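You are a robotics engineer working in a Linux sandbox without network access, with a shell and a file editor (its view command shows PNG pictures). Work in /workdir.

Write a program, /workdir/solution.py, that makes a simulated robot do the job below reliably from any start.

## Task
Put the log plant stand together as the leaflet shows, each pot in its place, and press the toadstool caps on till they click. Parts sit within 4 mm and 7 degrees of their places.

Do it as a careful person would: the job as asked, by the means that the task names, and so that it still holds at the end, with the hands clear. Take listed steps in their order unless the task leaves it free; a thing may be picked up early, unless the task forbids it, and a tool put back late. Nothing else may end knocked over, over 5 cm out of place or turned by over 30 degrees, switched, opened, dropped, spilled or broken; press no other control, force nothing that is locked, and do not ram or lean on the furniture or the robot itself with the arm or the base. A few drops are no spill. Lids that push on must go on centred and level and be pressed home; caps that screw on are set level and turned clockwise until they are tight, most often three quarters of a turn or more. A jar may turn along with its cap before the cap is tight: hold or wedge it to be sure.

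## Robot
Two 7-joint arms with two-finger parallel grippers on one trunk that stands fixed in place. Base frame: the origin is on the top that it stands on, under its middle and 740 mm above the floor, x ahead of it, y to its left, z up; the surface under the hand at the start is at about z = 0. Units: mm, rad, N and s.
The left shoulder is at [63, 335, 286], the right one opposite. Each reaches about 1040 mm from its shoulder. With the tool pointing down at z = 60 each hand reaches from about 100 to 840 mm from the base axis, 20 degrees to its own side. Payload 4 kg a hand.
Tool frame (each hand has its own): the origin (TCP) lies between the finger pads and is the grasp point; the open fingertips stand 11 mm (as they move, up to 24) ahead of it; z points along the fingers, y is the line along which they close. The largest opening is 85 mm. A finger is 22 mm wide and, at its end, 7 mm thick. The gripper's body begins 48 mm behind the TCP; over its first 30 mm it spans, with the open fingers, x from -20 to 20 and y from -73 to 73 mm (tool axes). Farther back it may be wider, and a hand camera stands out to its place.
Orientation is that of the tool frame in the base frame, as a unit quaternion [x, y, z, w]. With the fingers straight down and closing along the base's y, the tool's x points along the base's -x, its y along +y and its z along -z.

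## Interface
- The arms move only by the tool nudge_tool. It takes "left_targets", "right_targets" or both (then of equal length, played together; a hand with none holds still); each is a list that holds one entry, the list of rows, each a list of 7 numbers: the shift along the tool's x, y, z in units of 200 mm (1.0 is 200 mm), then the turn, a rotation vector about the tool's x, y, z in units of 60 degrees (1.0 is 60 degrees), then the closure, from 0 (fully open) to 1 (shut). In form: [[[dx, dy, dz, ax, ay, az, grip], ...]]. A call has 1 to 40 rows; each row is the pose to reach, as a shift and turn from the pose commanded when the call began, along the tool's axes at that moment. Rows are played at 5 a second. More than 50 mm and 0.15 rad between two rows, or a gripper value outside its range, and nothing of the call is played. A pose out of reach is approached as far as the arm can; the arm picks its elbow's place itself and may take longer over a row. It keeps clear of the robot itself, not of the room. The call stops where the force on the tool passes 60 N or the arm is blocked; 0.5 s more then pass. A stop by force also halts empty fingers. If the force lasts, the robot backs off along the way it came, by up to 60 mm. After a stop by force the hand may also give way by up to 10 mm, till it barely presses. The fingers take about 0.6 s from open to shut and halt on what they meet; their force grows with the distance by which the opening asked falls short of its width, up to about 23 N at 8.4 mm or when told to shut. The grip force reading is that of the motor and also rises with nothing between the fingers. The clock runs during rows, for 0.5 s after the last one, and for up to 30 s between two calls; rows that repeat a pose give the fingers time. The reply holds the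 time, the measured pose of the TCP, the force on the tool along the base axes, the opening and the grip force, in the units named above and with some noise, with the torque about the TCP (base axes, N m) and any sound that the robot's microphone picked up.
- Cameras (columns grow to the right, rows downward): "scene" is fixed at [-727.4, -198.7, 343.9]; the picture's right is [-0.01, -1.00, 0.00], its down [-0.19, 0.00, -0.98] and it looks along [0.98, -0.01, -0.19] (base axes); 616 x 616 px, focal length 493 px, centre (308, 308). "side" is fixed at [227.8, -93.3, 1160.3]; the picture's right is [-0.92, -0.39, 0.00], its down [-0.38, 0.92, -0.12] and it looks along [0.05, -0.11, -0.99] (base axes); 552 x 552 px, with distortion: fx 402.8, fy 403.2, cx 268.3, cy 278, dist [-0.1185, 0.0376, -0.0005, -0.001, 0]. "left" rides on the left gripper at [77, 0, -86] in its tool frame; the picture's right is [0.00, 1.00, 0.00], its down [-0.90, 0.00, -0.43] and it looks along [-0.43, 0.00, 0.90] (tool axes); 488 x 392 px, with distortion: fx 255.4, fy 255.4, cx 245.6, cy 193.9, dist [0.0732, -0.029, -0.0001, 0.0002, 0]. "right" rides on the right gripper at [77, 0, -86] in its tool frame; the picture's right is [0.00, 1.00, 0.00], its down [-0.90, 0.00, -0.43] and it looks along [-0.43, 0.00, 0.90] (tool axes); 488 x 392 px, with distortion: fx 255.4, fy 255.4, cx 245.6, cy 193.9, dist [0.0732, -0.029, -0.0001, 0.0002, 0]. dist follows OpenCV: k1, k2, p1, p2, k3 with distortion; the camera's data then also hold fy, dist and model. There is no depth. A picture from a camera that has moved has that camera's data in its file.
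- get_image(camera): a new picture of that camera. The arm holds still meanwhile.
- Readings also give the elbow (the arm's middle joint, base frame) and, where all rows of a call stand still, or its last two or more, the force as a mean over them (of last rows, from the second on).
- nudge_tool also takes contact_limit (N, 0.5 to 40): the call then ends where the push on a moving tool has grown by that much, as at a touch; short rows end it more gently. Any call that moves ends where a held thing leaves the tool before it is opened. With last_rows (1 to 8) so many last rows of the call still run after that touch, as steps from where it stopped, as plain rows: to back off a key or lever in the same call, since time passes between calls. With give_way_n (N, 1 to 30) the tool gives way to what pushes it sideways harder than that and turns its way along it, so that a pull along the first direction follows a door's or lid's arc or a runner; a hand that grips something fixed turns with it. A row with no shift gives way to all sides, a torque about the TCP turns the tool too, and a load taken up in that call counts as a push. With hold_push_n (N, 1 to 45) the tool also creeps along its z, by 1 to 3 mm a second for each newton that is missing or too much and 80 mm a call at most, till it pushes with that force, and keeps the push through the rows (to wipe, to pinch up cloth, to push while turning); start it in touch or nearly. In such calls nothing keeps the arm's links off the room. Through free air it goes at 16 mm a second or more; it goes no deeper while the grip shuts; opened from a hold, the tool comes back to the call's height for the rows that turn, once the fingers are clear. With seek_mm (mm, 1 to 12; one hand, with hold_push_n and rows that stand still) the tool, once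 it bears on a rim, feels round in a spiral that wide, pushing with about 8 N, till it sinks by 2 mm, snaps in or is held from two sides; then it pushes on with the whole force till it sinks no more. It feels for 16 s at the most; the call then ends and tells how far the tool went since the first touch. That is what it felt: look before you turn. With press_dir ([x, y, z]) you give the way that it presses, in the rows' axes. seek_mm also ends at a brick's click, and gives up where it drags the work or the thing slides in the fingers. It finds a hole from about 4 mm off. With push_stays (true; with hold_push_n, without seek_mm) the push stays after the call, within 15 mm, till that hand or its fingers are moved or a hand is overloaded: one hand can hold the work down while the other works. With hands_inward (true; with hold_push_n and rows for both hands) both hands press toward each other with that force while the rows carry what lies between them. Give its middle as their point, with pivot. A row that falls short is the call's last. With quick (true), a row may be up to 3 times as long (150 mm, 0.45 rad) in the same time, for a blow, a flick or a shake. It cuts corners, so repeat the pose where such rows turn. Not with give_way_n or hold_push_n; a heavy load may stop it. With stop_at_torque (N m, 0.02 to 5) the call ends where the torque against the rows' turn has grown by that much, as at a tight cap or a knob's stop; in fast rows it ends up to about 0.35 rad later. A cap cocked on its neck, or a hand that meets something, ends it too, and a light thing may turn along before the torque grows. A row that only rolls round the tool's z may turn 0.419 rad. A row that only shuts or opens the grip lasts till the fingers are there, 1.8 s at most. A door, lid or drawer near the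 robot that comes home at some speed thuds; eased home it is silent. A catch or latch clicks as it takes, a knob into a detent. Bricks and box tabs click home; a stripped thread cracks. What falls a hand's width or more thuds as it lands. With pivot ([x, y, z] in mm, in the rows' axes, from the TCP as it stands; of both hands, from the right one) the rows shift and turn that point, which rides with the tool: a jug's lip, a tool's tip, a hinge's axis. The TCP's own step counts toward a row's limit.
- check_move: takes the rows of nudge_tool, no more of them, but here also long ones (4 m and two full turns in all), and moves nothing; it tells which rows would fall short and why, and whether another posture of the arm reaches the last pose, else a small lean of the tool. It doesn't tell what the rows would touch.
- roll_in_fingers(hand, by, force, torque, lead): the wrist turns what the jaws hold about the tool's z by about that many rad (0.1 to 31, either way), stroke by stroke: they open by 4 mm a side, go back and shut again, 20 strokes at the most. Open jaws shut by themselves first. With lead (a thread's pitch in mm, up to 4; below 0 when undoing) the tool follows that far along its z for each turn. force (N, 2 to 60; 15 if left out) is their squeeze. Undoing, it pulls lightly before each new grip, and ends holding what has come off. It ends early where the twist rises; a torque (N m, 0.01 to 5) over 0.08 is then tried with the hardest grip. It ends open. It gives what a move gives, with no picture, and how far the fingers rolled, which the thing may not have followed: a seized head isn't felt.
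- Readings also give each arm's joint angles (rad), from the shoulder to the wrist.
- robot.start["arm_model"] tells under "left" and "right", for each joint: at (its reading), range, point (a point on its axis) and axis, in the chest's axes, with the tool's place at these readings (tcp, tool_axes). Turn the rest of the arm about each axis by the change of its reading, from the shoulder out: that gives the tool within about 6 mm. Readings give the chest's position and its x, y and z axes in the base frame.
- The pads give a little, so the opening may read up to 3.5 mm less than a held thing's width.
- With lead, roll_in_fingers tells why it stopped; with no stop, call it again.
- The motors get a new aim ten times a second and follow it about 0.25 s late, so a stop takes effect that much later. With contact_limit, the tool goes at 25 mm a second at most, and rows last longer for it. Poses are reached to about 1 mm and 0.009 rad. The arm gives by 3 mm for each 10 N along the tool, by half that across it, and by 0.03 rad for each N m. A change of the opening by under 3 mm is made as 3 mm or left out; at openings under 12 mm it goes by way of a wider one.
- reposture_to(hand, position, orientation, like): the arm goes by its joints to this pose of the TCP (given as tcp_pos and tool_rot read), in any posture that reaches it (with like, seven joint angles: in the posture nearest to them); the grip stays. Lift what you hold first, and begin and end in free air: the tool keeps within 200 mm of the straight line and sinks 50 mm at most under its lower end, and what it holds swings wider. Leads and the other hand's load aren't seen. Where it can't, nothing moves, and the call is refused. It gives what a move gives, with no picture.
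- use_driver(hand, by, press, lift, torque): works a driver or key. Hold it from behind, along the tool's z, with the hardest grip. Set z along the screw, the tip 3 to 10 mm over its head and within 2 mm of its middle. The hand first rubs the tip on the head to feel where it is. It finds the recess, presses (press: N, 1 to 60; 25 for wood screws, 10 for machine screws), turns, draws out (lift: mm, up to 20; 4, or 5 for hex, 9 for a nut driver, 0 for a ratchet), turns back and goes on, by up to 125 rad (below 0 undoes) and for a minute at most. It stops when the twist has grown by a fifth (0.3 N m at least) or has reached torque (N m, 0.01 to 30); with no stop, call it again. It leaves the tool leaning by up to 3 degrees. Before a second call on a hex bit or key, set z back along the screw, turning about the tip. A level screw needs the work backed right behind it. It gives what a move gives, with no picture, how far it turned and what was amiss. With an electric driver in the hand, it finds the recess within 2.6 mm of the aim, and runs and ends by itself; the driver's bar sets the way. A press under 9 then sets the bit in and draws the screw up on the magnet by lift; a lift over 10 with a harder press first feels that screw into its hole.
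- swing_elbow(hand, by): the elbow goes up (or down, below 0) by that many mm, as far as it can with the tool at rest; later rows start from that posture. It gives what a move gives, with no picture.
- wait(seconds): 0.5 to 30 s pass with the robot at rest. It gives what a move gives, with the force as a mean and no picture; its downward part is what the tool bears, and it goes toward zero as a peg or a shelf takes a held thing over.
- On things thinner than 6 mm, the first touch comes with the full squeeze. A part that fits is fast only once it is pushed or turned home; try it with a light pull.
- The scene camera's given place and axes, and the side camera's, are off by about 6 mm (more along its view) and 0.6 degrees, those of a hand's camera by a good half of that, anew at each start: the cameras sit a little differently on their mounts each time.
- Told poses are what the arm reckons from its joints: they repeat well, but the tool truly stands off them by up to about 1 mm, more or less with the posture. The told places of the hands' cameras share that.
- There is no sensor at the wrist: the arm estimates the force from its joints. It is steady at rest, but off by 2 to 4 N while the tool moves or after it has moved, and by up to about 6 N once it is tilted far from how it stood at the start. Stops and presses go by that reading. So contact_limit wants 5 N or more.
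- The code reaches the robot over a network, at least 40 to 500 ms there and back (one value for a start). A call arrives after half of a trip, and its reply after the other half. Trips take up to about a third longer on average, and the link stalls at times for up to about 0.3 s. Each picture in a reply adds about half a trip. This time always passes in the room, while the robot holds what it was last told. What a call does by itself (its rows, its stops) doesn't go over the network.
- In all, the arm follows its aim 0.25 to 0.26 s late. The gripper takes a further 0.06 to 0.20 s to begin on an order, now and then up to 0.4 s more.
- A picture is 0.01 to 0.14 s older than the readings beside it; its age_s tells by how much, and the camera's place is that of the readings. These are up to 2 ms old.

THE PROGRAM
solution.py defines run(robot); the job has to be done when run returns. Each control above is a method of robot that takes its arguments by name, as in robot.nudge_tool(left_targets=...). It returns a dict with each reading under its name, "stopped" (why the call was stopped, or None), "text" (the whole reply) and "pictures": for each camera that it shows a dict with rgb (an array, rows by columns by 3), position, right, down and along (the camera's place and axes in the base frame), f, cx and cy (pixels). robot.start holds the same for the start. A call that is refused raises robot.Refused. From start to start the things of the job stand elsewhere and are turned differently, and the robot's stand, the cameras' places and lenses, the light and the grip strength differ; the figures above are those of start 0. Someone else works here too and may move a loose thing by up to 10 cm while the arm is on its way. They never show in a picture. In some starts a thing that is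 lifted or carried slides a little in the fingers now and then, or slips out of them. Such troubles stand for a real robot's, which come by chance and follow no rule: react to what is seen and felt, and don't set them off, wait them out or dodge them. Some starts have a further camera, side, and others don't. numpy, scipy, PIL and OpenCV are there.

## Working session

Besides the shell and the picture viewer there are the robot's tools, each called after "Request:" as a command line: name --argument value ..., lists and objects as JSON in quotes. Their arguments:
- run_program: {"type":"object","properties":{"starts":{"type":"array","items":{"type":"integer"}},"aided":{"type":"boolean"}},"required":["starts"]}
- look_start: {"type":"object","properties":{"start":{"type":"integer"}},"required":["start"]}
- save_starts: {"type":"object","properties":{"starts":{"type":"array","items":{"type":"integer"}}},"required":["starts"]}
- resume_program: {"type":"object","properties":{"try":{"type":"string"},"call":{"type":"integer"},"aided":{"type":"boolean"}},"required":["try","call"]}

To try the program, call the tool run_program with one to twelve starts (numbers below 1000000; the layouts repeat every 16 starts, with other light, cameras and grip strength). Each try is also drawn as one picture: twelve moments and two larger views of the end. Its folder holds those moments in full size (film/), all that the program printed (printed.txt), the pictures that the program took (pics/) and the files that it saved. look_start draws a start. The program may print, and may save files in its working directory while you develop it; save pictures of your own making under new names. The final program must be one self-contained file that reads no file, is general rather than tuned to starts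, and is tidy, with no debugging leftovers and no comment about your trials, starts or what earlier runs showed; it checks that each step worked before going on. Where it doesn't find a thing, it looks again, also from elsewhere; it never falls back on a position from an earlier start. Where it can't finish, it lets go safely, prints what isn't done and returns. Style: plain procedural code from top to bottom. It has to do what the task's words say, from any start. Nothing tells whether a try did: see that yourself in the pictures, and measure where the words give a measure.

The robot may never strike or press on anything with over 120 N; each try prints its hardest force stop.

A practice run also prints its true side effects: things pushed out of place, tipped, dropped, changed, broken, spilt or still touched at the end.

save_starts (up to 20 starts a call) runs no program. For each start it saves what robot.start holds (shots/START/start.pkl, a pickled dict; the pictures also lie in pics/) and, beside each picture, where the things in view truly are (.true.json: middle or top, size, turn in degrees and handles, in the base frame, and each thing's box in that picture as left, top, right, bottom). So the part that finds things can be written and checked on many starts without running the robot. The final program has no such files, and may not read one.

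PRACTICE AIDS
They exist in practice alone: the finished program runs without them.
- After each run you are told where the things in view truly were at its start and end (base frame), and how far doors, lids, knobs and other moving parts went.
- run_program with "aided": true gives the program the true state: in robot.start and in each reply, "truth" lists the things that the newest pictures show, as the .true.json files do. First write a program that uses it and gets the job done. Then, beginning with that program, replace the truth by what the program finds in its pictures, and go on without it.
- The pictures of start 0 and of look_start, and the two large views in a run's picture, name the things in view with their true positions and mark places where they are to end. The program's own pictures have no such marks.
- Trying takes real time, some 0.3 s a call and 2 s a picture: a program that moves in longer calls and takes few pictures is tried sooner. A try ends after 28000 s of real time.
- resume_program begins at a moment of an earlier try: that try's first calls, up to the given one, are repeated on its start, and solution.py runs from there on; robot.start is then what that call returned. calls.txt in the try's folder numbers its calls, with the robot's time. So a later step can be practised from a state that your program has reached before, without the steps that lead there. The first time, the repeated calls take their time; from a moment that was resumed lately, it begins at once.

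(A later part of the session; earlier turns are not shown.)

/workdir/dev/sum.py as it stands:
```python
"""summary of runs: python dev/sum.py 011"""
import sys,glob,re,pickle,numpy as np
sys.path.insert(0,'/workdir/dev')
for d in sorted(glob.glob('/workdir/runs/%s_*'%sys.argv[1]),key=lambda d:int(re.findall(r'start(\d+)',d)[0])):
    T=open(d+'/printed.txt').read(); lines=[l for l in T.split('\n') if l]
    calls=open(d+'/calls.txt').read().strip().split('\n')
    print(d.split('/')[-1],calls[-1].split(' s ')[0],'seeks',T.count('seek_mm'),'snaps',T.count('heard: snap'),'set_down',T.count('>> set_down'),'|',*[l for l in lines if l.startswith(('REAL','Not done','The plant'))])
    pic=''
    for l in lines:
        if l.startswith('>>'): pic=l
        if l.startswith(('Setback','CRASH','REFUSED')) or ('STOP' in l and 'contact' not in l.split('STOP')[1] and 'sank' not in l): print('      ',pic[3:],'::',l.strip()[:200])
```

Request:
run_program --starts '[66,67,69,72,73,74,75,76,77]' --aided true

```text
start 66: the program ran to its end; ended at 2017 s after 1202 calls; force stops 0; side effects: none; picture: runs/020_start66/film.png
truly, at the start (base frame, mm): trunk slab middle [299.0, -151.0, 22.0], turned -42.0 degrees; tall log middle [180.0, 169.0, 60.0], turned 109.0 degrees; log saucer middle [299.0, -392.0, 11.0], turned -98.0 degrees; orange pot middle [614.0, -148.0, 25.0], turned 164.0 degrees; medium log middle [78.0, 203.0, 42.0], turned -113.0 degrees; log saucer middle [479.0, -237.0, 11.0], turned -132.0 degrees; white pot middle [725.0, -217.0, 25.0], turned -168.0 degrees; short log middle [55.0, 74.0, 25.0], turned -157.0 degrees; log saucer middle [461.0, -389.0, 11.0], turned -99.0 degrees; blue pot middle [609.0, -368.0, 25.0], turned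 151.0 degrees; toadstool stalk middle [183.0, 40.0, 22.0], turned -47.0 degrees; toadstool stalk middle [451.0, -70.0, 22.0], turned -138.0 degrees; toadstool cap middle [221.0, -315.0, 10.0], turned -88.0 degrees; toadstool cap middle [116.0, -188.0, 10.0], turned 138.0 degrees; plant stand leaflet middle [472.0, 123.0, 133.0], turned -44.0 degrees
truly, at the end (base frame, mm): trunk slab middle [299.0, -151.0, 22.0], turned -42.0 degrees; tall log middle [291.0, -93.0, 87.0], turned 94.0 degrees; log saucer middle [291.0, -92.0, 148.0], turned -11.0 degrees; orange pot middle [290.0, -91.0, 176.0], turned -152.0 degrees; medium log middle [355.0, -161.0, 69.0], turned -45.0 degrees; log saucer middle [265.0, -181.0, 78.0], turned -132.0 degrees; white pot middle [353.0, -160.0, 141.0], turned -110.0 degrees; short log middle [266.0, -181.0, 52.0], turned -127.0 degrees; log saucer middle [354.0, -161.0, 113.0], turned -39.0 degrees; blue pot middle [266.0, -181.0, 106.0], turned -108.0 degrees; toadstool stalk middle [322.0, -231.0, 49.0], turned -32.0 degrees; toadstool stalk middle [218.0, -113.0, 49.0], turned -168.0 degrees; toadstool cap middle [218.0, -113.0, 73.0], turned -162.0 degrees; toadstool cap middle [321.0, -231.0, 74.0], turned -131.0 degrees; plant stand leaflet middle [472.0, 123.0, 133.0], turned -44.0 degrees; medium cork ring middle [-120.0, 226.0, 8.0], turned -45.0 degrees

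start 67: the program ran to its end; ended at 2042 s after 1207 calls; force stops 0; side effects: ps medium was dropped, not set down; ps saucer0 was dropped, not set down; ps orange was dropped, not set down; picture: runs/020_start67/film.png
truly, at the start (base frame, mm): trunk slab middle [276.0, -90.0, 22.0], turned -41.0 degrees; tall log middle [72.0, 143.0, 60.0], turned -151.0 degrees; log saucer middle [391.0, -241.0, 11.0], turned 128.0 degrees; orange pot middle [387.0, 6.0, 25.0], turned 65.0 degrees; medium log middle [-52.0, 200.0, 42.0], turned -9.0 degrees; log saucer middle [162.0, -194.0, 11.0], turned -56.0 degrees; white pot middle [499.0, -160.0, 25.0], turned 85.0 degrees; short log middle [186.0, 67.0, 25.0], turned 102.0 degrees; log saucer middle [605.0, -384.0, 11.0], turned 132.0 degrees; blue pot middle [409.0, -359.0, 25.0], turned -47.0 degrees; toadstool stalk middle [516.0, -225.0, 22.0], turned 144.0 degrees; toadstool stalk middle [264.0, 180.0, 22.0], turned 96.0 degrees; toadstool cap middle [219.0, 141.0, 10.0], turned 38.0 degrees; toadstool cap middle [66.0, -91.0, 10.0], turned 28.0 degrees; plant stand leaflet middle [521.0, 82.0, 133.0], turned -46.0 degrees
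truly, at the end (base frame, mm): trunk slab middle [276.0, -90.0, 22.0], turned -41.0 degrees; tall log middle [268.0, -32.0, 87.0], turned 165.0 degrees; log saucer middle [268.0, -32.0, 148.0], turned 48.0 degrees; orange pot middle [267.0, -32.0, 176.0], turned 47.0 degrees; medium log middle [333.0, -99.0, 69.0], turned 44.0 degrees; log saucer middle [243.0, -120.0, 78.0], turned 109.0 degrees; white pot middle [333.0, -98.0, 141.0], turned 100.0 degrees; short log middle [244.0, -120.0, 52.0], turned 87.0 degrees; log saucer middle [333.0, -99.0, 113.0], turned 173.0 degrees; blue pot middle [244.0, -120.0, 106.0], turned 14.0 degrees; toadstool stalk middle [300.0, -169.0, 49.0], turned 85.0 degrees; toadstool stalk middle [195.0, -53.0, 49.0], turned -99.0 degrees; toadstool cap middle [194.0, -52.0, 74.0], turned 37.0 degrees; toadstool cap middle [300.0, -170.0, 74.0], turned 75.0 degrees; plant stand leaflet middle [521.0, 82.0, 133.0], turned -46.0 degrees; armature leaflet middle [-104.0, 703.0, 133.0], turned -45.0 degrees

start 69: the program ran to its end; ended at 1949 s after 1025 calls; force stops 0; side effects: ps saucer0 was dropped, not set down; ps saucer1 was dropped, not set down; picture: runs/020_start69/film.png
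truly, at the start (base frame, mm): trunk slab middle [222.0, -190.0, 22.0], turned -45.0 degrees; tall log middle [110.0, -33.0, 60.0], turned -109.0 degrees; log saucer middle [274.0, -404.0, 11.0], turned -168.0 degrees; orange pot middle [431.0, -291.0, 25.0], turned 162.0 degrees; medium log middle [62.0, -236.0, 42.0], turned -28.0 degrees; log saucer middle [355.0, -342.0, 11.0], turned 98.0 degrees; white pot middle [630.0, -290.0, 25.0], turned 108.0 degrees; short log middle [167.0, 64.0, 25.0], turned -153.0 degrees; log saucer middle [520.0, -480.0, 11.0], turned 62.0 degrees; blue pot middle [528.0, -310.0, 25.0], turned -163.0 degrees; toadstool stalk middle [176.0, -346.0, 22.0], turned 19.0 degrees; toadstool stalk middle [358.0, -128.0, 22.0], turned -87.0 degrees; toadstool cap middle [48.0, 80.0, 10.0], turned 123.0 degrees; toadstool cap middle [119.0, 193.0, 10.0], turned 91.0 degrees; plant stand leaflet middle [420.0, 32.0, 133.0], turned -46.0 degrees
truly, at the end (base frame, mm): trunk slab middle [222.0, -190.0, 22.0], turned -45.0 degrees; tall log middle [217.0, -132.0, 87.0], turned -94.0 degrees; log saucer middle [278.0, -203.0, 113.0], turned -83.0 degrees; orange pot middle [218.0, -133.0, 176.0], turned -154.0 degrees; medium log middle [278.0, -203.0, 69.0], turned -12.0 degrees; log saucer middle [217.0, -132.0, 148.0], turned -11.0 degrees; white pot middle [277.0, -204.0, 141.0], turned 153.0 degrees; short log middle [189.0, -218.0, 52.0], turned -80.0 degrees; log saucer middle [188.0, -218.0, 78.0], turned 18.0 degrees; blue pot middle [187.0, -219.0, 106.0], turned -43.0 degrees; toadstool stalk middle [241.0, -271.0, 49.0], turned 16.0 degrees; toadstool stalk middle [144.0, -148.0, 49.0], turned -129.0 degrees; toadstool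 cap middle [241.0, -271.0, 73.0], turned 78.0 degrees; toadstool cap middle [144.0, -148.0, 74.0], turned 167.0 degrees; plant stand leaflet middle [420.0, 32.0, 133.0], turned -46.0 degrees; medium cork ring middle [-191.0, 156.0, 8.0], turned -45.0 degrees

start 72: the program ran to its end; ended at 1744 s after 1003 calls; force stops 0; side effects: none; picture: runs/020_start72/film.png
truly, at the start (base frame, mm): trunk slab middle [306.0, -191.0, 22.0], turned -43.0 degrees; tall log middle [224.0, 171.0, 60.0], turned -75.0 degrees; log saucer middle [466.0, -347.0, 11.0], turned 12.0 degrees; orange pot middle [487.0, -164.0, 25.0], turned 167.0 degrees; medium log middle [83.0, 56.0, 42.0], turned -156.0 degrees; log saucer middle [602.0, -250.0, 11.0], turned -134.0 degrees; white pot middle [728.0, -358.0, 25.0], turned -92.0 degrees; short log middle [132.0, -14.0, 25.0], turned -10.0 degrees; log saucer middle [399.0, -539.0, 11.0], turned 115.0 degrees; blue pot middle [292.0, -428.0, 25.0], turned -77.0 degrees; toadstool stalk middle [69.0, 219.0, 22.0], turned 12.0 degrees; toadstool stalk middle [218.0, -35.0, 22.0], turned 60.0 degrees; toadstool cap middle [258.0, -348.0, 10.0], turned 100.0 degrees; toadstool cap middle [146.0, -124.0, 10.0], turned 51.0 degrees; plant stand leaflet middle [505.0, 24.0, 133.0], turned -45.0 degrees
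truly, at the end (base frame, mm): trunk slab middle [306.0, -191.0, 22.0], turned -43.0 degrees; tall log middle [299.0, -132.0, 87.0], turned -120.0 degrees; log saucer middle [273.0, -220.0, 78.0], turned -48.0 degrees; orange pot middle [299.0, -133.0, 176.0], turned -178.0 degrees; medium log middle [363.0, -201.0, 69.0], turned -137.0 degrees; log saucer middle [300.0, -132.0, 148.0], turned -104.0 degrees; white pot middle [363.0, -201.0, 141.0], turned -62.0 degrees; short log middle [273.0, -220.0, 52.0], turned -26.0 degrees; log saucer middle [363.0, -201.0, 113.0], turned -155.0 degrees; blue pot middle [274.0, -220.0, 106.0], turned 17.0 degrees; toadstool stalk middle [259.0, 115.0, 10.0], turned 81.0 degrees; toadstool stalk middle [278.0, -55.0, 10.0], turned -168.0 degrees; toadstool cap middle [258.0, -348.0, 10.0], turned 100.0 degrees; toadstool cap middle [146.0, -124.0, 10.0], turned 51.0 degrees; plant stand leaflet middle [505.0, 24.0, 133.0], turned -45.0 degrees; two-way hub middle [-60.0, 244.0, 10.0], turned -45.0 degrees

start 73: the program ran to its end; ended at 1448 s after 798 calls; force stops 0; side effects: none; picture: runs/020_start73/film.png
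truly, at the start (base frame, mm): trunk slab middle [348.0, -196.0, 22.0], turned -51.0 degrees; tall log middle [264.0, 61.0, 60.0], turned 132.0 degrees; log saucer middle [260.0, -413.0, 11.0], turned 54.0 degrees; orange pot middle [485.0, -357.0, 25.0], turned 180.0 degrees; medium log middle [98.0, 71.0, 42.0], turned -11.0 degrees; log saucer middle [529.0, -462.0, 11.0], turned 141.0 degrees; white pot middle [711.0, -423.0, 25.0], turned 61.0 degrees; short log middle [42.0, -130.0, 25.0], turned -154.0 degrees; log saucer middle [623.0, -582.0, 11.0], turned 179.0 degrees; blue pot middle [515.0, -272.0, 25.0], turned 28.0 degrees; toadstool stalk middle [191.0, -29.0, 22.0], turned 74.0 degrees; toadstool stalk middle [123.0, -76.0, 22.0], turned 62.0 degrees; toadstool cap middle [155.0, -218.0, 10.0], turned 7.0 degrees; toadstool cap middle [178.0, -94.0, 10.0], turned -126.0 degrees; plant stand leaflet middle [505.0, -47.0, 133.0], turned -45.0 degrees
truly, at the end (base frame, mm): trunk slab middle [348.0, -196.0, 22.0], turned -51.0 degrees; tall log middle [350.0, -137.0, 87.0], turned 102.0 degrees; log saucer middle [350.0, -137.0, 148.0], turned 10.0 degrees; orange pot middle [349.0, -136.0, 176.0], turned -151.0 degrees; medium log middle [402.0, -214.0, 69.0], turned -41.0 degrees; log saucer middle [311.0, -220.0, 78.0], turned -144.0 degrees; white pot middle [403.0, -214.0, 141.0], turned 120.0 degrees; short log middle [311.0, -220.0, 52.0], turned 87.0 degrees; log saucer middle [402.0, -214.0, 113.0], turned -120.0 degrees; blue pot middle [311.0, -220.0, 106.0], turned 28.0 degrees; toadstool stalk middle [357.0, -278.0, 49.0], turned 26.0 degrees; toadstool stalk middle [274.0, -145.0, 49.0], turned 71.0 degrees; toadstool cap middle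 [357.0, -278.0, 73.0], turned 38.0 degrees; toadstool cap middle [274.0, -146.0, 74.0], turned -111.0 degrees; plant stand leaflet middle [505.0, -47.0, 133.0], turned -45.0 degrees; armature board middle [-315.0, 350.0, 23.0], turned -45.0 degrees

start 74: the program ran to its end; ended at 1555 s after 1023 calls; force stops 0; side effects: none; picture: runs/020_start74/film.png
truly, at the start (base frame, mm): trunk slab middle [322.0, -292.0, 22.0], turned -90.0 degrees; tall log middle [474.0, -190.0, 60.0], turned 8.0 degrees; log saucer middle [465.0, -319.0, 11.0], turned 26.0 degrees; orange pot middle [391.0, -475.0, 25.0], turned -146.0 degrees; medium log middle [169.0, -138.0, 42.0], turned 2.0 degrees; log saucer middle [475.0, -633.0, 11.0], turned -179.0 degrees; white pot middle [177.0, -320.0, 25.0], turned -135.0 degrees; short log middle [256.0, -17.0, 25.0], turned 51.0 degrees; log saucer middle [268.0, -661.0, 11.0], turned -98.0 degrees; blue pot middle [304.0, -751.0, 25.0], turned 131.0 degrees; toadstool stalk middle [236.0, -142.0, 22.0], turned 155.0 degrees; toadstool stalk middle [470.0, -101.0, 22.0], turned -17.0 degrees; toadstool cap middle [400.0, -3.0, 10.0], turned 136.0 degrees; toadstool cap middle [387.0, -128.0, 10.0], turned -17.0 degrees; plant stand leaflet middle [624.0, -290.0, 133.0], turned -90.0 degrees
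truly, at the end (base frame, mm): trunk slab middle [322.0, -292.0, 22.0], turned -90.0 degrees; tall log middle [360.0, -247.0, 87.0], turned -7.0 degrees; log saucer middle [278.0, -288.0, 78.0], turned 11.0 degrees; orange pot middle [362.0, -246.0, 176.0], turned -116.0 degrees; medium log middle [353.0, -341.0, 69.0], turned 108.0 degrees; log saucer middle [361.0, -247.0, 148.0], turned -24.0 degrees; white pot middle [352.0, -340.0, 141.0], turned -46.0 degrees; short log middle [279.0, -288.0, 52.0], turned 52.0 degrees; log saucer middle [354.0, -340.0, 113.0], turned -54.0 degrees; blue pot middle [279.0, -287.0, 106.0], turned -120.0 degrees; toadstool stalk middle [297.0, -207.0, 49.0], turned 156.0 degrees; toadstool stalk middle [279.0, -362.0, 49.0], turned -122.0 degrees; toadstool cap middle [297.0, -207.0, 74.0], turned 106.0 degrees; toadstool cap middle [279.0, -362.0, 74.0], turned 172.0 degrees; plant stand leaflet middle [624.0, -290.0, 133.0], turned -90.0 degrees; medium cork ring middle [275.0, 245.0, 8.0], turned -90.0 degrees

start 75: the program ran to its end; ended at 1163 s after 790 calls; force stops 0; side effects: none; picture: runs/020_start75/film.png
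truly, at the start (base frame, mm): trunk slab middle [315.0, -92.0, 22.0], turned -105.0 degrees; tall log middle [266.0, 118.0, 60.0], turned 173.0 degrees; log saucer middle [252.0, -324.0, 11.0], turned -144.0 degrees; orange pot middle [644.0, -301.0, 25.0], turned -77.0 degrees; medium log middle [184.0, -253.0, 42.0], turned 109.0 degrees; log saucer middle [436.0, -438.0, 11.0], turned 98.0 degrees; white pot middle [428.0, -303.0, 25.0], turned 87.0 degrees; short log middle [274.0, 223.0, 25.0], turned -129.0 degrees; log saucer middle [554.0, -501.0, 11.0], turned -146.0 degrees; blue pot middle [549.0, -177.0, 25.0], turned -143.0 degrees; toadstool stalk middle [34.0, 78.0, 22.0], turned -104.0 degrees; toadstool stalk middle [162.0, 112.0, 22.0], turned -155.0 degrees; toadstool cap middle [53.0, -103.0, 10.0], turned 93.0 degrees; toadstool cap middle [139.0, -8.0, 10.0], turned -59.0 degrees; plant stand leaflet middle [505.0, 95.0, 133.0], turned -45.0 degrees
truly, at the end (base frame, mm): trunk slab middle [315.0, -92.0, 22.0], turned -105.0 degrees; tall log middle [364.0, -58.0, 87.0], turned 143.0 degrees; log saucer middle [364.0, -58.0, 148.0], turned -129.0 degrees; orange pot middle [363.0, -57.0, 176.0], turned -32.0 degrees; medium log middle [333.0, -146.0, 69.0], turned 109.0 degrees; log saucer middle [274.0, -76.0, 78.0], turned -142.0 degrees; white pot middle [331.0, -145.0, 141.0], turned 117.0 degrees; short log middle [274.0, -76.0, 52.0], turned 134.0 degrees; log saucer middle [333.0, -145.0, 113.0], turned -71.0 degrees; blue pot middle [274.0, -75.0, 106.0], turned -98.0 degrees; toadstool stalk middle [255.0, -148.0, 49.0], turned -61.0 degrees; toadstool stalk middle [313.0, -3.0, 49.0], turned 176.0 degrees; toadstool cap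 middle [313.0, -3.0, 74.0], turned 153.0 degrees; toadstool cap middle [255.0, -148.0, 74.0], turned -16.0 degrees; plant stand leaflet middle [505.0, 95.0, 133.0], turned -45.0 degrees

start 76: the program ran to its end; ended at 3192 s after 1632 calls; force stops 0; side effects: none; picture: runs/020_start76/film.png
truly, at the start (base frame, mm): trunk slab middle [280.0, -127.0, 22.0], turned -141.0 degrees; tall log middle [99.0, -183.0, 60.0], turned 34.0 degrees; log saucer middle [319.0, -362.0, 11.0], turned 141.0 degrees; orange pot middle [553.0, -268.0, 25.0], turned -18.0 degrees; medium log middle [159.0, 294.0, 42.0], turned 112.0 degrees; log saucer middle [638.0, -305.0, 11.0], turned 135.0 degrees; white pot middle [569.0, -174.0, 25.0], turned 37.0 degrees; short log middle [187.0, 53.0, 25.0], turned -70.0 degrees; log saucer middle [529.0, -497.0, 11.0], turned -91.0 degrees; blue pot middle [435.0, -288.0, 25.0], turned 6.0 degrees; toadstool stalk middle [82.0, 75.0, 22.0], turned -40.0 degrees; toadstool stalk middle [410.0, -191.0, 22.0], turned 73.0 degrees; toadstool cap middle [256.0, 102.0, 10.0], turned -68.0 degrees; toadstool cap middle [122.0, -10.0, 10.0], turned 14.0 degrees; plant stand leaflet middle [487.0, 108.0, 133.0], turned -45.0 degrees
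truly, at the end (base frame, mm): trunk slab middle [280.0, -127.0, 22.0], turned -141.0 degrees; tall log middle [339.0, -128.0, 87.0], turned 79.0 degrees; log saucer middle [262.0, -181.0, 113.0], turned 156.0 degrees; orange pot middle [339.0, -126.0, 176.0], turned 12.0 degrees; medium log middle [262.0, -180.0, 69.0], turned -158.0 degrees; log saucer middle [338.0, -128.0, 148.0], turned 107.0 degrees; white pot middle [262.0, -180.0, 141.0], turned 82.0 degrees; short log middle [256.0, -90.0, 52.0], turned -100.0 degrees; log saucer middle [255.0, -90.0, 78.0], turned 14.0 degrees; blue pot middle [256.0, -88.0, 106.0], turned 51.0 degrees; toadstool stalk middle [-2.0, -157.0, 22.0], turned -150.0 degrees; toadstool stalk middle [330.0, -52.0, 49.0], turned -46.0 degrees; toadstool cap middle [330.0, -52.0, 74.0], turned 142.0 degrees; toadstool cap middle [122.0, -10.0, 10.0], turned 14.0 degrees; plant stand leaflet middle [487.0, 108.0, 133.0], turned -45.0 degrees; two-way hub middle [-60.0, 315.0, 10.0], turned -45.0 degrees

start 77: the program ran to its end; ended at 2902 s after 1662 calls; force stops 0; side effects: ps saucer0 on the floor; picture: runs/020_start77/film.png
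truly, at the start (base frame, mm): trunk slab middle [309.0, -124.0, 22.0], turned 135.0 degrees; tall log middle [35.0, 235.0, 60.0], turned 24.0 degrees; log saucer middle [221.0, -362.0, 11.0], turned -143.0 degrees; orange pot middle [430.0, -482.0, 25.0], turned -98.0 degrees; medium log middle [245.0, 49.0, 42.0], turned 47.0 degrees; log saucer middle [374.0, -338.0, 11.0], turned -125.0 degrees; white pot middle [512.0, -232.0, 25.0], turned -79.0 degrees; short log middle [118.0, 151.0, 25.0], turned 119.0 degrees; log saucer middle [648.0, -262.0, 11.0], turned 99.0 degrees; blue pot middle [445.0, -273.0, 25.0], turned 27.0 degrees; toadstool stalk middle [209.0, 153.0, 22.0], turned 172.0 degrees; toadstool stalk middle [127.0, -227.0, 22.0], turned 118.0 degrees; toadstool cap middle [338.0, 27.0, 10.0], turned 54.0 degrees; toadstool cap middle [101.0, -173.0, 10.0], turned 107.0 degrees; plant stand leaflet middle [513.0, 80.0, 133.0], turned -45.0 degrees
truly, at the end (base frame, mm): trunk slab middle [309.0, -124.0, 22.0], turned 135.0 degrees; tall log middle [313.0, -182.0, 87.0], turned -118.0 degrees; log saucer middle [-282.0, -761.0, -711.0], turned 42.0 degrees; orange pot middle [430.0, -482.0, 25.0], turned -98.0 degrees; medium log middle [253.0, -111.0, 69.0], turned 104.0 degrees; log saucer middle [253.0, -110.0, 113.0], turned -125.0 degrees; white pot middle [254.0, -110.0, 141.0], turned -49.0 degrees; short log middle [343.0, -96.0, 52.0], turned 44.0 degrees; log saucer middle [344.0, -96.0, 78.0], turned 174.0 degrees; blue pot middle [344.0, -96.0, 106.0], turned 101.0 degrees; toadstool stalk middle [388.0, -167.0, 49.0], turned 114.0 degrees; toadstool stalk middle [290.0, -43.0, 49.0], turned -169.0 degrees; toadstool cap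 middle [290.0, -43.0, 74.0], turned 91.0 degrees; toadstool cap middle [388.0, -167.0, 73.0], turned 152.0 degrees; four-way hub middle [-138.0, 414.0, 10.0], turned -45.0 degrees; two-way hub middle [-60.0, 315.0, 10.0], turned -45.0 degrees
```

```bash
cd /workdir; python dev/sum.py 020; for d in runs/020_*; do echo $d; grep -h INJECT $d/printed.txt; done; echo; for d in runs/018_*; do echo $d; grep -h INJECT $d/printed.txt; ls $d | tr '\n' ' '; done
```

```text
020_start66 1202 2016.5 seeks 0 snaps 2 set_down 3 | The plant stand is put together. REAL 1941 CPU 260 pics 327 MB 543
       seat 2 left pic 49 :: Setback: injected drop of the cap
       set_down pic 85 :: 311 repos l 500.6 [292.5, 88.5, 433.6] F [0.5, -0.8, 0.7] gap 0.0 26.6 0.01  ['heard: thud'] STOP stopped (left hand): the held thing left the tool
       set_down pic 85 :: Setback: the part left the left hand
       seat 5 right pic 127 :: Setback: injected drop of the medium log
       set_down pic 177 :: Setback: the medium log is not where it was
       fetch 5 ('medium log', 'medium', 27) pic 204 :: Setback: the medium log is not where it was
       seat 10 right pic 281 :: 1054 repos r 1809.1 [533.6, -267.6, 158.8] F [-0.5, 3.2, 0.8] gap 0.0 24.5 0.01  ['heard: thud'] STOP stopped (right hand): the held thing left the tool
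       seat 10 right pic 281 :: Setback: the part left the right hand
020_start67 1207 2041.8 seeks 0 snaps 2 set_down 4 | The plant stand is put together. REAL 1790 CPU 179 pics 369 MB 367
       seat 0 right pic 33 :: 112 repos r 220.4 [488.9, -189.1, 116.4] F [0.3, 3.1, -1.8] gap 0.0 29.2 0.32   STOP stopped (right hand): the held thing left the tool
       seat 0 right pic 33 :: Setback: the part left the right hand
       seat 5 right pic 110 :: Setback: injected drop of the medium log
       set_down pic 139 :: Setback: the medium log is not where it was
       set_down pic 170 :: 574 repos r 1018.0 [362.5, -563.4, 123.2] F [0.0, -0.8, -0.4] gap 0.0 33.3 0.44   STOP stopped (right hand): the held thing left the tool
       set_down pic 170 :: Setback: the part left the right hand
       seat 7 left pic 220 :: Setback: injected drop of the saucer
       fetch 8 ('saucer', 'medium', 102) pic 250 :: 859 nudge r 1511.8 [604.7, -382.9, 112.8] F [-0.5, 1.0, 0.0] gap 21.6 2.8    STOP stopped in row 3 (right hand): the held thing left the tool
       fetch 8 ('saucer', 'medium', 102) pic 250 :: Setback: stopped in row 3 (right hand): the held thing left the tool; the commanded pose is now the measured one
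       seat 12 right pic 312 :: Setback: injected drop of the orange pot
       fetch 12 ('orange pot', 'tall', 151) pic 332 :: 1105 nudge l 1879.5 [390.4, 5.9, 135.7] F [1.1, 0.9, -1.1] gap 8.8 2.7    STOP stopped in row 3 (left hand): the held thing left the tool
       fetch 12 ('orange pot', 'tall', 151) pic 332 :: Setback: stopped in row 3 (left hand): the held thing left the tool; the commanded pose is now the measured one
020_start69 1025 1949.1 seeks 1 snaps 2 set_down 4 | The plant stand is put together. REAL 1732 CPU 162 pics 294 MB 367
       seat 4 left pic 68 :: 261 repos l 501.7 [174.4, 29.5, 128.2] F [0.5, 0.7, 0.3] gap 0.0 22.0 0.22  ['heard: thud'] STOP stopped (left hand): the held thing left the tool
       seat 4 left pic 68 :: Setback: the part left the left hand
       seat 7 left pic 117 :: Setback: injected drop of the saucer
       seat 7 left pic 146 :: Setback: injected drop of the saucer
       seat 8 left pic 180 :: Setback: injected drop of the saucer
       set_down pic 228 :: 815 repos r 1574.9 [322.9, -414.3, 122.6] F [0.6, 0.8, 4.5] gap 3.0 0.1 0.13  ['heard: thud'] STOP stopped (right hand): the held thing left the tool
       set_down pic 228 :: Setback: the part left the right hand
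020_start72 1002 1744.0 seeks 0 snaps 0 set_down 1 | Not done: stalk (left peg), stalk (right peg), cap (left peg), cap (right peg) REAL 1534 CPU 219 pics 264 MB 420
       seat 0 left pic 32 :: Setback: injected drop of the stalk
       seat 0 right pic 60 :: Setback: injected drop of the stalk
       fetch 0 ('stalk', 'left', 27) pic 90 :: REFUSED 320 reposture_to it found no way there; nothing moved [ 0.78 -0.66 -1.66  1.93  1.27  1.68 -0.82]
       seat 5 right pic 136 :: Setback: injected drop of the medium log
020_start73 798 1447.4 seeks 1 snaps 2 set_down 2 | The plant stand is put together. REAL 1278 CPU 139 pics 233 MB 348
       seat 0 left pic 34 :: Setback: injected drop of the stalk
       seat 0 left pic 62 :: Setback: injected drop of the stalk
       seat 4 left pic 129 :: Setback: injected drop of the short log
020_start74 1023 1555.0 seeks 0 snaps 2 set_down 6 | The plant stand is put together. REAL 1409 CPU 155 pics 317 MB 359
       seat 1 left pic 42 :: Setback: injected drop of the stalk
       seat 1 left pic 77 :: Setback: injected drop of the stalk
       seat 2 left pic 120 :: Setback: injected drop of the cap
       seat 9 right pic 211 :: 685 repos r 1058.4 [458.2, -361.6, 220.0] F [0.4, 0.9, 0.2] gap 0.0 19.0 0.36  ['heard: thud'] STOP stopped (right hand): the held thing left the tool
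       seat 9 right pic 211 :: Setback: the part left the right hand
       fetch 10 ('blue pot', 'short', 81) pic 258 :: 854 nudge r 1324.7 [299.4, -751.5, 136.9] F [0.1, -0.4, -0.1] gap 3.2 2.5    STOP stopped in row 3 (right hand): the held thing left the tool
       fetch 10 ('blue pot', 'short', 81) pic 258 :: Setback: stopped in row 3 (right hand): the held thing left the tool; the commanded pose is now the measured one
020_start75 790 1163.2 seeks 0 snaps 2 set_down 1 | The plant stand is put together. REAL 1076 CPU 102 pics 225 MB 357
       seat 1 right pic 42 :: Setback: injected drop of the stalk
       seat 3 left pic 85 :: Setback: injected drop of the cap
       seat 4 right pic 120 :: Setback: injected drop of the short log
020_start76 1632 3191.6 seeks 0 snaps 1 set_down 3 | Not done: stalk (right peg), cap (right peg) REAL 2496 CPU 295 pics 454 MB 376
       seat 0 right pic 34 :: Setback: injected drop of the stalk
       seat 0 right pic 60 :: Setback: injected drop of the stalk
       fetch 1 ('stalk', 'right', 27) pic 285 :: Setback: the stalk is not where it was
       seat 9 right pic 371 :: Setback: injected drop of the saucer
020_start77 1650 2901.8 seeks 0 snaps 2 set_down 3 | Not done: saucer (tall peg), orange pot (tall peg) REAL 2624 CPU 421 pics 451 MB 534
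       seat 2 right pic 48 :: Setback: injected drop of the cap
       seat 5 left pic 114 :: Setback: injected drop of the medium log
       seat 9 left pic 178 :: Setback: injected drop of the saucer
       fetch 9 ('saucer', 'tall', 137) pic 198 :: Setback: stopped in row 9 (right hand): the force on the tool changed by as much as was asked; the commanded pose now lies on the row's line, as far along as the tool got
       fetch 9 ('saucer', 'tall', 137) pic 221 :: Setback: stopped in row 9 (right hand): the force on the tool changed by as much as was asked; the commanded pose now lies on the row's line, as far along as the tool got
       fetch 9 ('saucer', 'tall', 137) pic 245 :: Setback: stopped in row 9 (right hand): the force on the tool changed by as much as was asked; the commanded pose now lies on the row's line, as far along as the tool got
       fetch 9 ('saucer', 'tall', 137) pic 268 :: REFUSED 948 reposture_to it found no way there; nothing moved [-0.13  1.19  0.73  2.07 -0.22  1.4  -2.46]
       fetch 9 ('saucer', 'tall', 137) pic 268 :: REFUSED 949 reposture_to it found no way there; nothing moved [-0.13  1.19  0.73  2.07 -0.22  1.4  -2.46]
       fetch 9 ('saucer', 'tall', 137) pic 268 :: REFUSED 950 reposture_to it found no way there; nothing moved [-0.13  1.19  0.73  2.07 -0.22  1.4  -2.46]
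       fetch 9 ('saucer', 'tall', 137) pic 268 :: REFUSED 959 reposture_to it found no way there; nothing moved [-0.92  1.09 -0.38  2.04  0.29  1.43  2.82]
       fetch 9 ('saucer', 'tall', 137) pic 268 :: REFUSED 960 reposture_to it found no way there; nothing moved [-0.92  1.09 -0.38  2.04  0.29  1.43  2.82]
       fetch 9 ('saucer', 'tall', 137) pic 268 :: REFUSED 961 reposture_to it found no way there; nothing moved [-0.92  1.09 -0.38  2.04  0.29  1.43  2.82]
       fetch 9 ('saucer', 'tall', 137) pic 268 :: REFUSED 969 reposture_to it found no way there; nothing moved [ 0.06  1.4   1.06  2.08  2.76 -1.52  1.04]
       fetch 9 ('saucer', 'tall', 137) pic 268 :: REFUSED 970 reposture_to it found no way there; nothing moved [ 0.06  1.4   1.06  2.08  2.76 -1.52  1.04]
       fetch 9 ('saucer', 'tall', 137) pic 268 :: REFUSED 971 reposture_to it found no way there; nothing moved [ 0.06  1.4   1.06  2.08  2.76 -1.52  1.04]
       fetch 9 ('saucer', 'tall', 137) pic 268 :: REFUSED 980 reposture_to it found no way there; nothing moved [-0.92  1.09 -0.38  2.05 -2.86 -1.43 -0.32]
       fetch 9 ('saucer', 'tall', 137) pic 268 :: REFUSED 981 reposture_to it found no way there; nothing moved [-0.92  1.09 -0.38  2.05 -2.86 -1.43 -0.32]
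       fetch 9 ('saucer', 'tall', 137) pic 268 :: REFUSED 982 reposture_to it found no way there; nothing moved [-0.92  1.09 -0.38  2.05 -2.86 -1.43 -0.32]
runs/020_start66
INJECT cap [ 125. -178.  115.] lean 30.0
INJECT medium log [ 80. 216. 173.] lean 21.0
runs/020_start67
INJECT medium log [167. 103. 179.] lean 41.0
INJECT saucer [ 298. -187.  151.] lean 38.0
INJECT orange pot [374.   6. 154.] lean 29.0
runs/020_start69
INJECT saucer [ 248. -285.  156.] lean 36.0
INJECT saucer [ 255. -358.  126.] lean 2.0
INJECT saucer [ 261. -293.  159.] lean 42.0
runs/020_start72
INJECT stalk [217. -36. 113.] lean 14.0
INJECT stalk [ 96.  61. 134.] lean 36.0
INJECT medium log [162.  42. 167.] lean 33.0
runs/020_start73
INJECT stalk [202. -44. 117.] lean 30.0
INJECT stalk [123. -76. 112.] lean 0.0
INJECT short log [ 143. -139.  156.] lean 19.0
runs/020_start74
INJECT stalk [ 423. -212.  161.] lean 22.0
INJECT stalk [264. -17. 113.] lean 34.0
INJECT cap [ 347. -179.  136.] lean 52.0
runs/020_start75
INJECT stalk [222. -63. 128.] lean 16.0
INJECT cap [172. -62. 118.] lean 1.0
INJECT short log [290. 166. 166.] lean 22.0
runs/020_start76
INJECT stalk [ 409. -189.  114.] lean 32.0
INJECT stalk [153.  61. 111.] lean 30.0
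INJECT saucer [ 509. -168.  198.] lean 38.0
runs/020_start77
INJECT cap [334.  40. 108.] lean 68.0
INJECT medium log [259. -45. 151.] lean 16.0
INJECT saucer [ 213. -367.  109.] lean 49.0

runs/018_start64
INJECT cap [ 356. -144.  165.] lean 44.0
INJECT tall log [338. -13. 165.] lean 13.0
INJECT tall log [197.  56. 156.] lean 25.0
calls.txt film film.png log.pkl pics printed.txt rep.pkl solution.py runs/018_start65
INJECT cap [377. -83. 142.] lean 56.0
INJECT cap [316.  94. 155.] lean 46.0
INJECT cap [320.   3. 123.] lean 34.0
calls.txt film film.png log.pkl pics printed.txt rep.pkl solution.py runs/018_start66
INJECT cap [ 140. -196.  123.] lean 37.0
INJECT short log [ 59.  80. 114.] lean 25.0
INJECT short log [280.   6. 113.] lean 26.0
calls.txt film film.png log.pkl pics printed.txt rep.pkl solution.py runs/018_start67
INJECT cap [218.  69. 142.] lean 30.0
INJECT cap [132. -77. 130.] lean 38.0
INJECT cap [ 460. -429.  124.] lean 48.0
calls.txt film film.png log.pkl pics printed.txt rep.pkl solution.py runs/018_start68
INJECT tall log [ 209. -193.  157.] lean 22.0
INJECT tall log [ 395. -343.  156.] lean 30.0
INJECT tall log [ 517. -315.  154.] lean 26.0
calls.txt film film.png log.pkl pics printed.txt rep.pkl solution.py runs/018_start69
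INJECT saucer [ 389. -255.  195.] lean 42.0
INJECT saucer [ 290. -438.  124.] lean 41.0
INJECT blue pot [ 535. -315.  120.] lean 25.0
calls.txt film film.png log.pkl pics printed.txt rep.pkl solution.py runs/018_start70
INJECT cap [ 289. -215.  191.] lean 33.0
INJECT saucer [ 539. -479.  186.] lean 44.0
INJECT white pot [ 254. -566.  130.] lean 18.0
calls.txt film film.png log.pkl pics printed.txt rep.pkl solution.py runs/018_start71
INJECT cap [ 109. -116.  127.] lean 63.0
INJECT cap [ 234. -398.  107.] lean 40.0
INJECT short log [184. -44. 149.] lean 31.0
calls.txt film film.png log.pkl pics printed.txt rep.pkl solution.py runs/018_start72
INJECT stalk [219. -35. 112.] lean 14.0
INJECT stalk [121.  66. 120.] lean 33.0
INJECT cap [ 152. -134.  114.] lean 45.0
calls.txt film film.png log.pkl pics printed.txt rep.pkl solution.py 
```

```bash
cd /workdir; grep -v "^    [0-9]* \(repos\|nudge\|wait\)" runs/020_start72/printed.txt | grep -v '^$' | awk '/seat 0 left pic 32/{p=1} p' | cut -c1-190 | grep -v "^  slab\|look_round\|least_seen" | head -150
```

```text
>> seat 0 left pic 32
INJECT stalk [217. -36. 113.] lean 14.0
Setback: injected drop of the stalk
>> recover pic 32
>> take_stock pic 32
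>> survey pic 35
  candidates 21 cpu 2.9 
      cap mid [ 258. -348.   10.] tilt 0 e1.43 c0.57 s3.0 err [-0.3  0.4 -0. ] tilt 0 
      tall log mid [223. 172.  59.] tilt 0 e1.23 c0.75 s3.0 err [-0.7  1.2 -0.5] tilt 0 
      medium log mid [83. 56. 42.] tilt 0 e1.18 c0.76 s3.0 err [ 0.3  0.4 -0. ] tilt 0 
      cap mid [ 145. -124.   10.] tilt 0 e1.37 c0.53 s3.0 err [-0.5  0.1 -0. ] tilt 0 
      saucer mid [ 398. -539.   11.] tilt 0 e1.04 c0.84 s3.0 err [-0.9  0.2 -0. ] tilt 0 
      saucer mid [ 466. -347.   11.] tilt 0 e1.06 c0.82 s3.0 err [-0.3  0.  -0. ] tilt 0 
      saucer mid [ 601. -251.   11.] tilt 0 e1.04 c0.84 s3.0 err [-0.8 -0.7 -0. ] tilt 0 
      short log mid [132. -14.  25.] tilt 0 e1.08 c0.77 s3.0 err [ 0.1  0.5 -0.5] tilt 0 
      medium log mid [223. 172.  42.] tilt 0 e0.81 c0.78 s3.0 err [140.3 116.5  -0. ] tilt 0 
      short log mid [83. 56. 25.] tilt 0 e0.71 c0.76 s3.0 err [-48.8  70.1  -0.5] tilt 0 
      orange pot mid [ 487. -164.   25.] tilt 0 e1.02 c0.39 s3.0 err [-0.2 -0.1 -0. ] tilt 0 
      blue pot mid [ 292. -428.   25.] tilt 0 e1.03 c0.33 s2.5 err [-0.5 -0.4 -0. ] tilt 0 
      short log mid [223. 172.  25.] tilt 0 e0.67 c0.62 s3.0 err [ 91.3 186.3  -0.5] tilt 0 
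      stalk mid [ 69. 219.  22.] tilt 0 e0.47 c0.75 s3.0 err [-0.4  0.4 -0. ] tilt 0 
      stalk mid [ 69. 220.  22.] tilt 0 e0.41 c0.79 s2.9 err [-0.4  0.5 -0. ] tilt 0 
      stalk mid [ 69. 219.  22.] tilt 0 e0.40 c0.79 s2.9 err [-0.2  0.3 -0. ] tilt 0 
      medium log mid [-334. -115.   42.] tilt 0 e0.34 c0.69 s1.0 err [-416.9 -171.4   -0. ] tilt 0
  candidates fallen 21 cpu 2.4 
      stalk mid [278. -54.   9.] tilt 98 e0.59 c0.78 s2.9 err [ 0.2  0.6 -1. ] tilt 96 
      stalk mid [278. -55.   9.] tilt 96 e0.57 c0.78 s2.9 err [ 0.3  0.1 -1.4] tilt 96 
      stalk mid [275. -46.   9.] tilt 98 e0.27 c0.60 s2.3 err [-3.2  8.7 -0.8] tilt 96 
      stalk mid [278. -46.   9.] tilt 99 e0.18 c0.48 s3.0 err [-0.1  9.1 -1.2] tilt 96
  FOUND cpu 10.9 missing ['stalk'] visited [] hunches [[278.0, -54.0, 9.0], [278.0, -55.0, 9.0], [275.0, -46.0, 9.0]]
  candidates fallen 24 cpu 2.4 
      stalk mid [278. -55.  10.] tilt 97 e0.68 c0.75 s3.0 err [-0.1 -0.2 -0.5] tilt 96 
      stalk mid [278. -55.   9.] tilt 98 e0.67 c0.75 s3.0 err [-0.3 -0.3 -0.8] tilt 96 
      stalk mid [278. -55.  10.] tilt 94 e0.64 c0.75 s3.0 err [ 0.4 -0.3  0.2] tilt 96 
      stalk mid [276. -47.   9.] tilt 96 e0.24 c0.50 s3.0 err [-1.5  8.1 -1.2] tilt 96 
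      stalk mid [279. -47.   9.] tilt 97 e0.20 c0.40 s3.0 err [ 0.5  7.9 -1.3] tilt 96
    best moved [ 0.1  0.  -0.1] stalk mid [278. -55.   9.] tilt 97 e0.67 c0.76 s3.0 err [ 0.  -0.2 -0.5] tilt 96
  FOUND cpu 3.0 missing [] visited [[278. -54.   9.]] hunches [] 
      stalk mid [278. -55.   9.] tilt 97 e0.67 c0.76 s3.0 err [ 0.  -0.2 -0.5] tilt 96
>> fetch 0 ('stalk', 'left', 27) pic 56
  plan_grips 236 cpu 0.6
  way 236 ('right', 'tilt', -30, 'cost', 5.9, 'lift', 90) cpu 0.0
    best moved [-0.3 -1.1  0. ] stalk mid [ 68. 218.  22.] tilt 0 e0.78 c0.79 s1.0 err [-0.8 -0.6 -0. ] tilt 0
    best moved [-0.   0.2  0. ] stalk mid [ 68. 219.  22.] tilt 0 e0.91 c0.77 s1.0 err [-0.9 -0.4 -0. ] tilt 0
    best moved [-0.1 -0.4  0. ] stalk mid [ 68. 218.  22.] tilt 0 e1.10 c0.60 s0.9 err [-0.9 -0.8 -0. ] tilt 0
    fit 2 moved [-1.3 -0.1  0. ] stalk mid [ 67. 218.  22.] tilt 0 e0.85 c0.10 s1.0 err [-1.1  0.2 -0. ] tilt 0
>> seat 0 right pic 60
INJECT stalk [ 96.  61. 134.] lean 36.0
Setback: injected drop of the stalk
>> recover pic 60
>> take_stock pic 60
>> survey pic 63
  candidates 21 cpu 2.9 
      tall log mid [223. 172.  59.] tilt 0 e1.29 c0.73 s3.0 err [-0.7  0.5 -0.5] tilt 0 
      saucer mid [ 465. -347.   11.] tilt 0 e1.11 c0.86 s3.0 err [-1.1  0.2 -0. ] tilt 0 
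      saucer mid [ 397. -538.   11.] tilt 0 e1.09 c0.85 s3.0 err [-1.7  1.  -0. ] tilt 0 
      cap mid [ 257. -348.   10.] tilt 0 e1.37 c0.57 s3.0 err [-0.9  0.4 -0. ] tilt 0 
      saucer mid [ 600. -250.   11.] tilt 0 e1.06 c0.88 s2.5 err [-1.8 -0.3 -0. ] tilt 0 
      short log mid [131. -14.  25.] tilt 0 e1.11 c0.79 s3.0 err [-0.5 -0.5 -0.5] tilt 0 
      cap mid [ 146. -124.   10.] tilt 0 e1.32 c0.54 s3.0 err [-0.3 -0.2 -0. ] tilt 0 
      medium log mid [83. 56. 42.] tilt 0 e1.04 c0.75 s3.0 err [ 0.1 -0.4 -0. ] tilt 0 
      medium log mid [223. 172.  42.] tilt 0 e0.85 c0.68 s3.0 err [140.2 115.5  -0. ] tilt 0 
      orange pot mid [ 486. -164.   25.] tilt 0 e1.07 c0.42 s3.0 err [-1.3  0.2 -0. ] tilt 0 
      short log mid [224. 172.  25.] tilt 0 e0.70 c0.57 s2.9 err [ 91.6 185.6  -0.5] tilt 0 
      short log mid [82. 57. 25.] tilt 0 e0.54 c0.71 s2.9 err [-49.6  70.9  -0.5] tilt 0 
      blue pot mid [ 291. -428.   25.] tilt 0 e0.96 c0.27 s3.0 err [-0.9  0.5 -0. ] tilt 0 
      short log mid [ 600. -253.   25.] tilt 0 e0.42 c0.65 s2.6 err [ 468.  -238.6   -0.5] tilt 0 
      white pot mid [ 728. -358.   25.] tilt 0 e0.77 c0.29 s2.8 err [-0.4 -0.5 -0. ] tilt 0 
      white pot mid [ 486. -164.   25.] tilt 0 e1.07 c-0.11 s3.0 err [-242.4  194.2   -0. ] tilt 0 
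      blue pot mid [ 486. -164.   25.] tilt 0 e1.07 c-0.11 s3.0 err [193.5 264.1  -0. ] tilt 0
  candidates fallen 21 cpu 2.9 
      stalk mid [277. -54.   9.] tilt 98 e0.55 c0.78 s3.0 err [-0.7  0.7 -1.1] tilt 96 
      stalk mid [277. -54.   9.] tilt 97 e0.55 c0.78 s3.0 err [-0.7  0.9 -1.1] tilt 96 
      stalk mid [278. -55.   9.] tilt 94 e0.54 c0.78 s3.0 err [-0.5  0.2 -0.8] tilt 96 
      stalk mid [254. 117.   9.] tilt 98 e0.30 c0.61 s3.0 err [-5.1  1.6 -0.8] tilt 96 
      stalk mid [254. 116.   9.] tilt 99 e0.29 c0.61 s3.0 err [-4.6  1.  -0.9] tilt 96 
      stalk mid [253. 118.   9.] tilt 95 e0.23 c0.62 s3.0 err [-6.1  3.3 -1. ] tilt 96 
      stalk mid [251. 118.   9.] tilt 96 e0.23 c0.56 s3.0 err [-7.8  2.6 -0.6] tilt 96 
      stalk mid [278. -46.   9.] tilt 100 e0.18 c0.46 s2.8 err [-0.   9.3 -1. ] tilt 96
  FOUND cpu 9.2 missing ['stalk'] visited [] hunches [[277.0, -54.0, 9.0], [277.0, -54.0, 9.0], [278.0, -55.0, 9.0]]
  candidates fallen 24 cpu 3.0 
      stalk mid [258. 115.   9.] tilt 95 e0.50 c0.87 s3.0 err [-1.1 -0.1 -0.5] tilt 96 
      stalk mid [258. 115.  10.] tilt 95 e0.49 c0.86 s3.0 err [-0.7 -0.3 -0.4] tilt 96 
      stalk mid [278. -54.  10.] tilt 96 e0.56 c0.77 s3.0 err [ 0.1  0.7 -0.3] tilt 96 
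      stalk mid [278. -55.  10.] tilt 96 e0.56 c0.77 s3.0 err [ 0.1  0.4 -0.4] tilt 96 
      stalk mid [278. -55.  10.] tilt 96 e0.56 c0.77 s3.0 err [ 0.2  0.2 -0.4] tilt 96 
      stalk mid [258. 117.   9.] tilt 97 e0.36 c0.78 s3.0 err [-0.6  1.6 -1.3] tilt 96 
      stalk mid [247. 120.  22.] tilt 0 e0.20 c0.58 s2.9 err [-12.3   5.1  12. ] tilt 96 
      stalk mid [251. 123.   9.] tilt 100 e0.18 c0.54 s2.9 err [-7.8  8.3 -0.8] tilt 96
    best moved [ 0.  -0.2  0. ] stalk mid [278. -55.  10.] tilt 96 e0.57 c0.77 s3.0 err [ 0.2  0.5 -0.3] tilt 96
  candidates 24 cpu 0.3 
      stalk mid [247. 120.  22.] tilt 0 e0.20 c0.58 s2.9 err [-12.3   5.1  12. ] tilt 96
    best moved [ 11.2  -5.  -12.5] stalk mid [258. 115.   9.] tilt 96 e0.50 c0.86 s3.0 err [-1.1  0.  -0.5] tilt 96
  FOUND cpu 5.7 missing ['stalk'] visited [[277. -54.   9.]] hunches [[258.0, 115.0, 9.0], [258.0, 115.0, 9.0], [258.0, 115.0, 10.0]] 
      stalk mid [278. -55.  10.] tilt 96 e0.57 c0.77 s3.0 err [ 0.2  0.5 -0.3] tilt 96
  candidates fallen 27 cpu 2.2 
      stalk mid [250. 121.   9.] tilt 100 e0.25 c0.60 s3.0 err [-8.9  6.3 -1.1] tilt 96 
      stalk mid [255. 116.   9.] tilt 99 e0.22 c0.58 s3.0 err [-3.6  0.9 -0.7] tilt 96 
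      stalk mid [256. 116.   9.] tilt 100 e0.22 c0.55 s3.0 err [-2.6  1.3 -0.8] tilt 96 
      stalk mid [259. 118.   9.] tilt 93 e0.18 c0.54 s3.0 err [ 0.5  2.6 -0.9] tilt 96
    best moved [ 7.8 -6.1  0.8] stalk mid [258. 115.  10.] tilt 97 e0.60 c0.87 s3.0 err [-1.1  0.2 -0.2] tilt 96
  FOUND cpu 4.0 missing [] visited [[258. 115.   9.]] hunches [] 
      stalk mid [278. -55.  10.] tilt 96 e0.57 c0.77 s3.0 err [ 0.2  0.5 -0.3] tilt 96 
      stalk mid [258. 115.  10.] tilt 97 e0.60 c0.87 s3.0 err [-1.1  0.2 -0.2] tilt 96
>> fetch 0 ('stalk', 'left', 27) pic 87
  plan_grips 1139 cpu 0.6
  way 1139 ('left', 'tilt', -30, 'cost', 7.6, 'lift', 90) cpu 0.0
    best moved [-0.2 -0.1 -0.1] stalk mid [278. -55.  10.] tilt 96 e0.58 c0.68 s1.0 err [-0.   0.3 -0.4] tilt 96
    best moved [-6.9 20.   1.5] stalk mid [271. -35.  11.] tilt 113 e0.66 c0.82 s1.0 err [-6.9 20.4  1.1] tilt 96
  SIGHT changed stalk mid [271. -35.  11.] tilt 113 e0.57 c0.77 s3.0 err [-6.9 20.4  1.1] tilt 96
>> fetch 0 ('stalk', 'left', 27) pic 89
  plan_grips 1161 cpu 0.6
  way 1161 ('right', 'tilt', -45, 'cost', 10.2, 'lift', 90) cpu 0.1
    best moved [  6.6 -18.4   0.2] stalk mid [278. -53.  11.] tilt 97 e0.99 c0.67 s1.0 err [-0.3  2.   1.3] tilt 96
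  SIGHT changed stalk mid [278. -53.  11.] tilt 97 e0.57 c0.77 s3.0 err [-0.3  2.   1.3] tilt 96
>> fetch 0 ('stalk', 'left', 27) pic 90
  plan_grips 1154 cpu 0.6
REFUSED 320 reposture_to it found no way there; nothing moved [ 0.78 -0.66 -1.66  1.93  1.27  1.68 -0.82]
  way 1154 ('left', 'tilt', -30, 'cost', 8.0, 'lift', 90) cpu 1.0
    best moved [ 0.3 -1.9 -1.3] stalk mid [278. -55.  10.] tilt 96 e0.62 c0.73 s1.0 err [-0.1  0.1  0. ] tilt 96
    best moved [-7.3 18.7  0.4] stalk mid [271. -36.  10.] tilt 116 e0.55 c0.80 s1.0 err [-7.4 18.7  0.4] tilt 96
  SIGHT changed stalk mid [271. -36.  10.] tilt 116 e0.57 c0.77 s3.0 err [-7.4 18.7  0.4] tilt 96
>> fetch 0 ('stalk', 'left', 27) pic 92
  plan_grips 1183 cpu 0.7
  way 1183 ('right', 'tilt', -45, 'cost', 9.6, 'lift', 90) cpu 0.8
    best moved [  9.1 -20.8  -2.5] stalk mid [280. -57.   8.] tilt 96 e0.98 c0.75 s1.0 err [ 1.7 -2.1 -2.1] tilt 96
  SIGHT changed stalk mid [280. -57.   8.] tilt 96 e0.57 c0.77 s3.0 err [ 1.7 -2.1 -2.1] tilt 96
>> fetch 0 ('stalk', 'left', 27) pic 93
  plan_grips 1136 cpu 0.6
  way 1136 ('left', 'tilt', -30, 'cost', 9.7, 'lift', 90) cpu 0.6
    best moved [-1.6  4.4 -0.4] stalk mid [278. -53.   8.] tilt 97 e0.58 c0.71 s1.0 err [ 0.   2.4 -2.5] tilt 96
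    best moved [-4.1 22.2  2. ] stalk mid [274. -30.  10.] tilt 111 e0.63 c0.81 s1.0 err [-4.  24.6 -0.5] tilt 96
  SIGHT changed stalk mid [274. -30.  10.] tilt 111 e0.57 c0.77 s3.0 err [-4.  24.6 -0.5] tilt 96
>> fetch 0 ('stalk', 'left', 27) pic 95
  plan_grips 1042 cpu 0.6
  way 1042 ('right', 'tilt', -30, 'cost', 12.3, 'lift', 90) cpu 0.7
    best moved [  5.  -23.2   1.7] stalk mid [279. -54.  11.] tilt 97 e0.93 c0.75 s1.0 err [1.  1.4 1.2] tilt 96
  SIGHT changed stalk mid [279. -54.  11.] tilt 97 e0.57 c0.77 s3.0 err [1.  1.4 1.2] tilt 96
>> fetch 0 ('stalk', 'left', 27) pic 96
  plan_grips 1166 cpu 0.7
  way 1166 ('left', 'tilt', -30, 'cost', 7.8, 'lift', 90) cpu 0.9
    best moved [-1.2 -1.4 -0.9] stalk mid [278. -55.  10.] tilt 96 e0.58 c0.71 s1.0 err [-0.2  0.   0.3] tilt 96
    best moved [-2.3 22.2 -0.9] stalk mid [276. -33.   9.] tilt 116 e0.59 c0.82 s1.0 err [-2.4 22.2 -0.6] tilt 96
  SIGHT changed stalk mid [276. -33.   9.] tilt 116 e0.57 c0.77 s3.0 err [-2.4 22.2 -0.6] tilt 96
>> fetch 0 ('stalk', 'left', 27) pic 98
  plan_grips 1046 cpu 0.6
  way 1046 ('right', 'tilt', -30, 'cost', 14.7, 'lift', 90) cpu 0.5
    best moved [  3.3 -22.8  -0.2] stalk mid [279. -56.   9.] tilt 97 e0.90 c0.76 s1.0 err [ 0.9 -0.6 -0.8] tilt 96
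  SIGHT changed stalk mid [279. -56.   9.] tilt 97 e0.57 c0.77 s3.0 err [ 0.9 -0.6 -0.8] tilt 96
>> fetch 0 ('stalk', 'left', 27) pic 99
```

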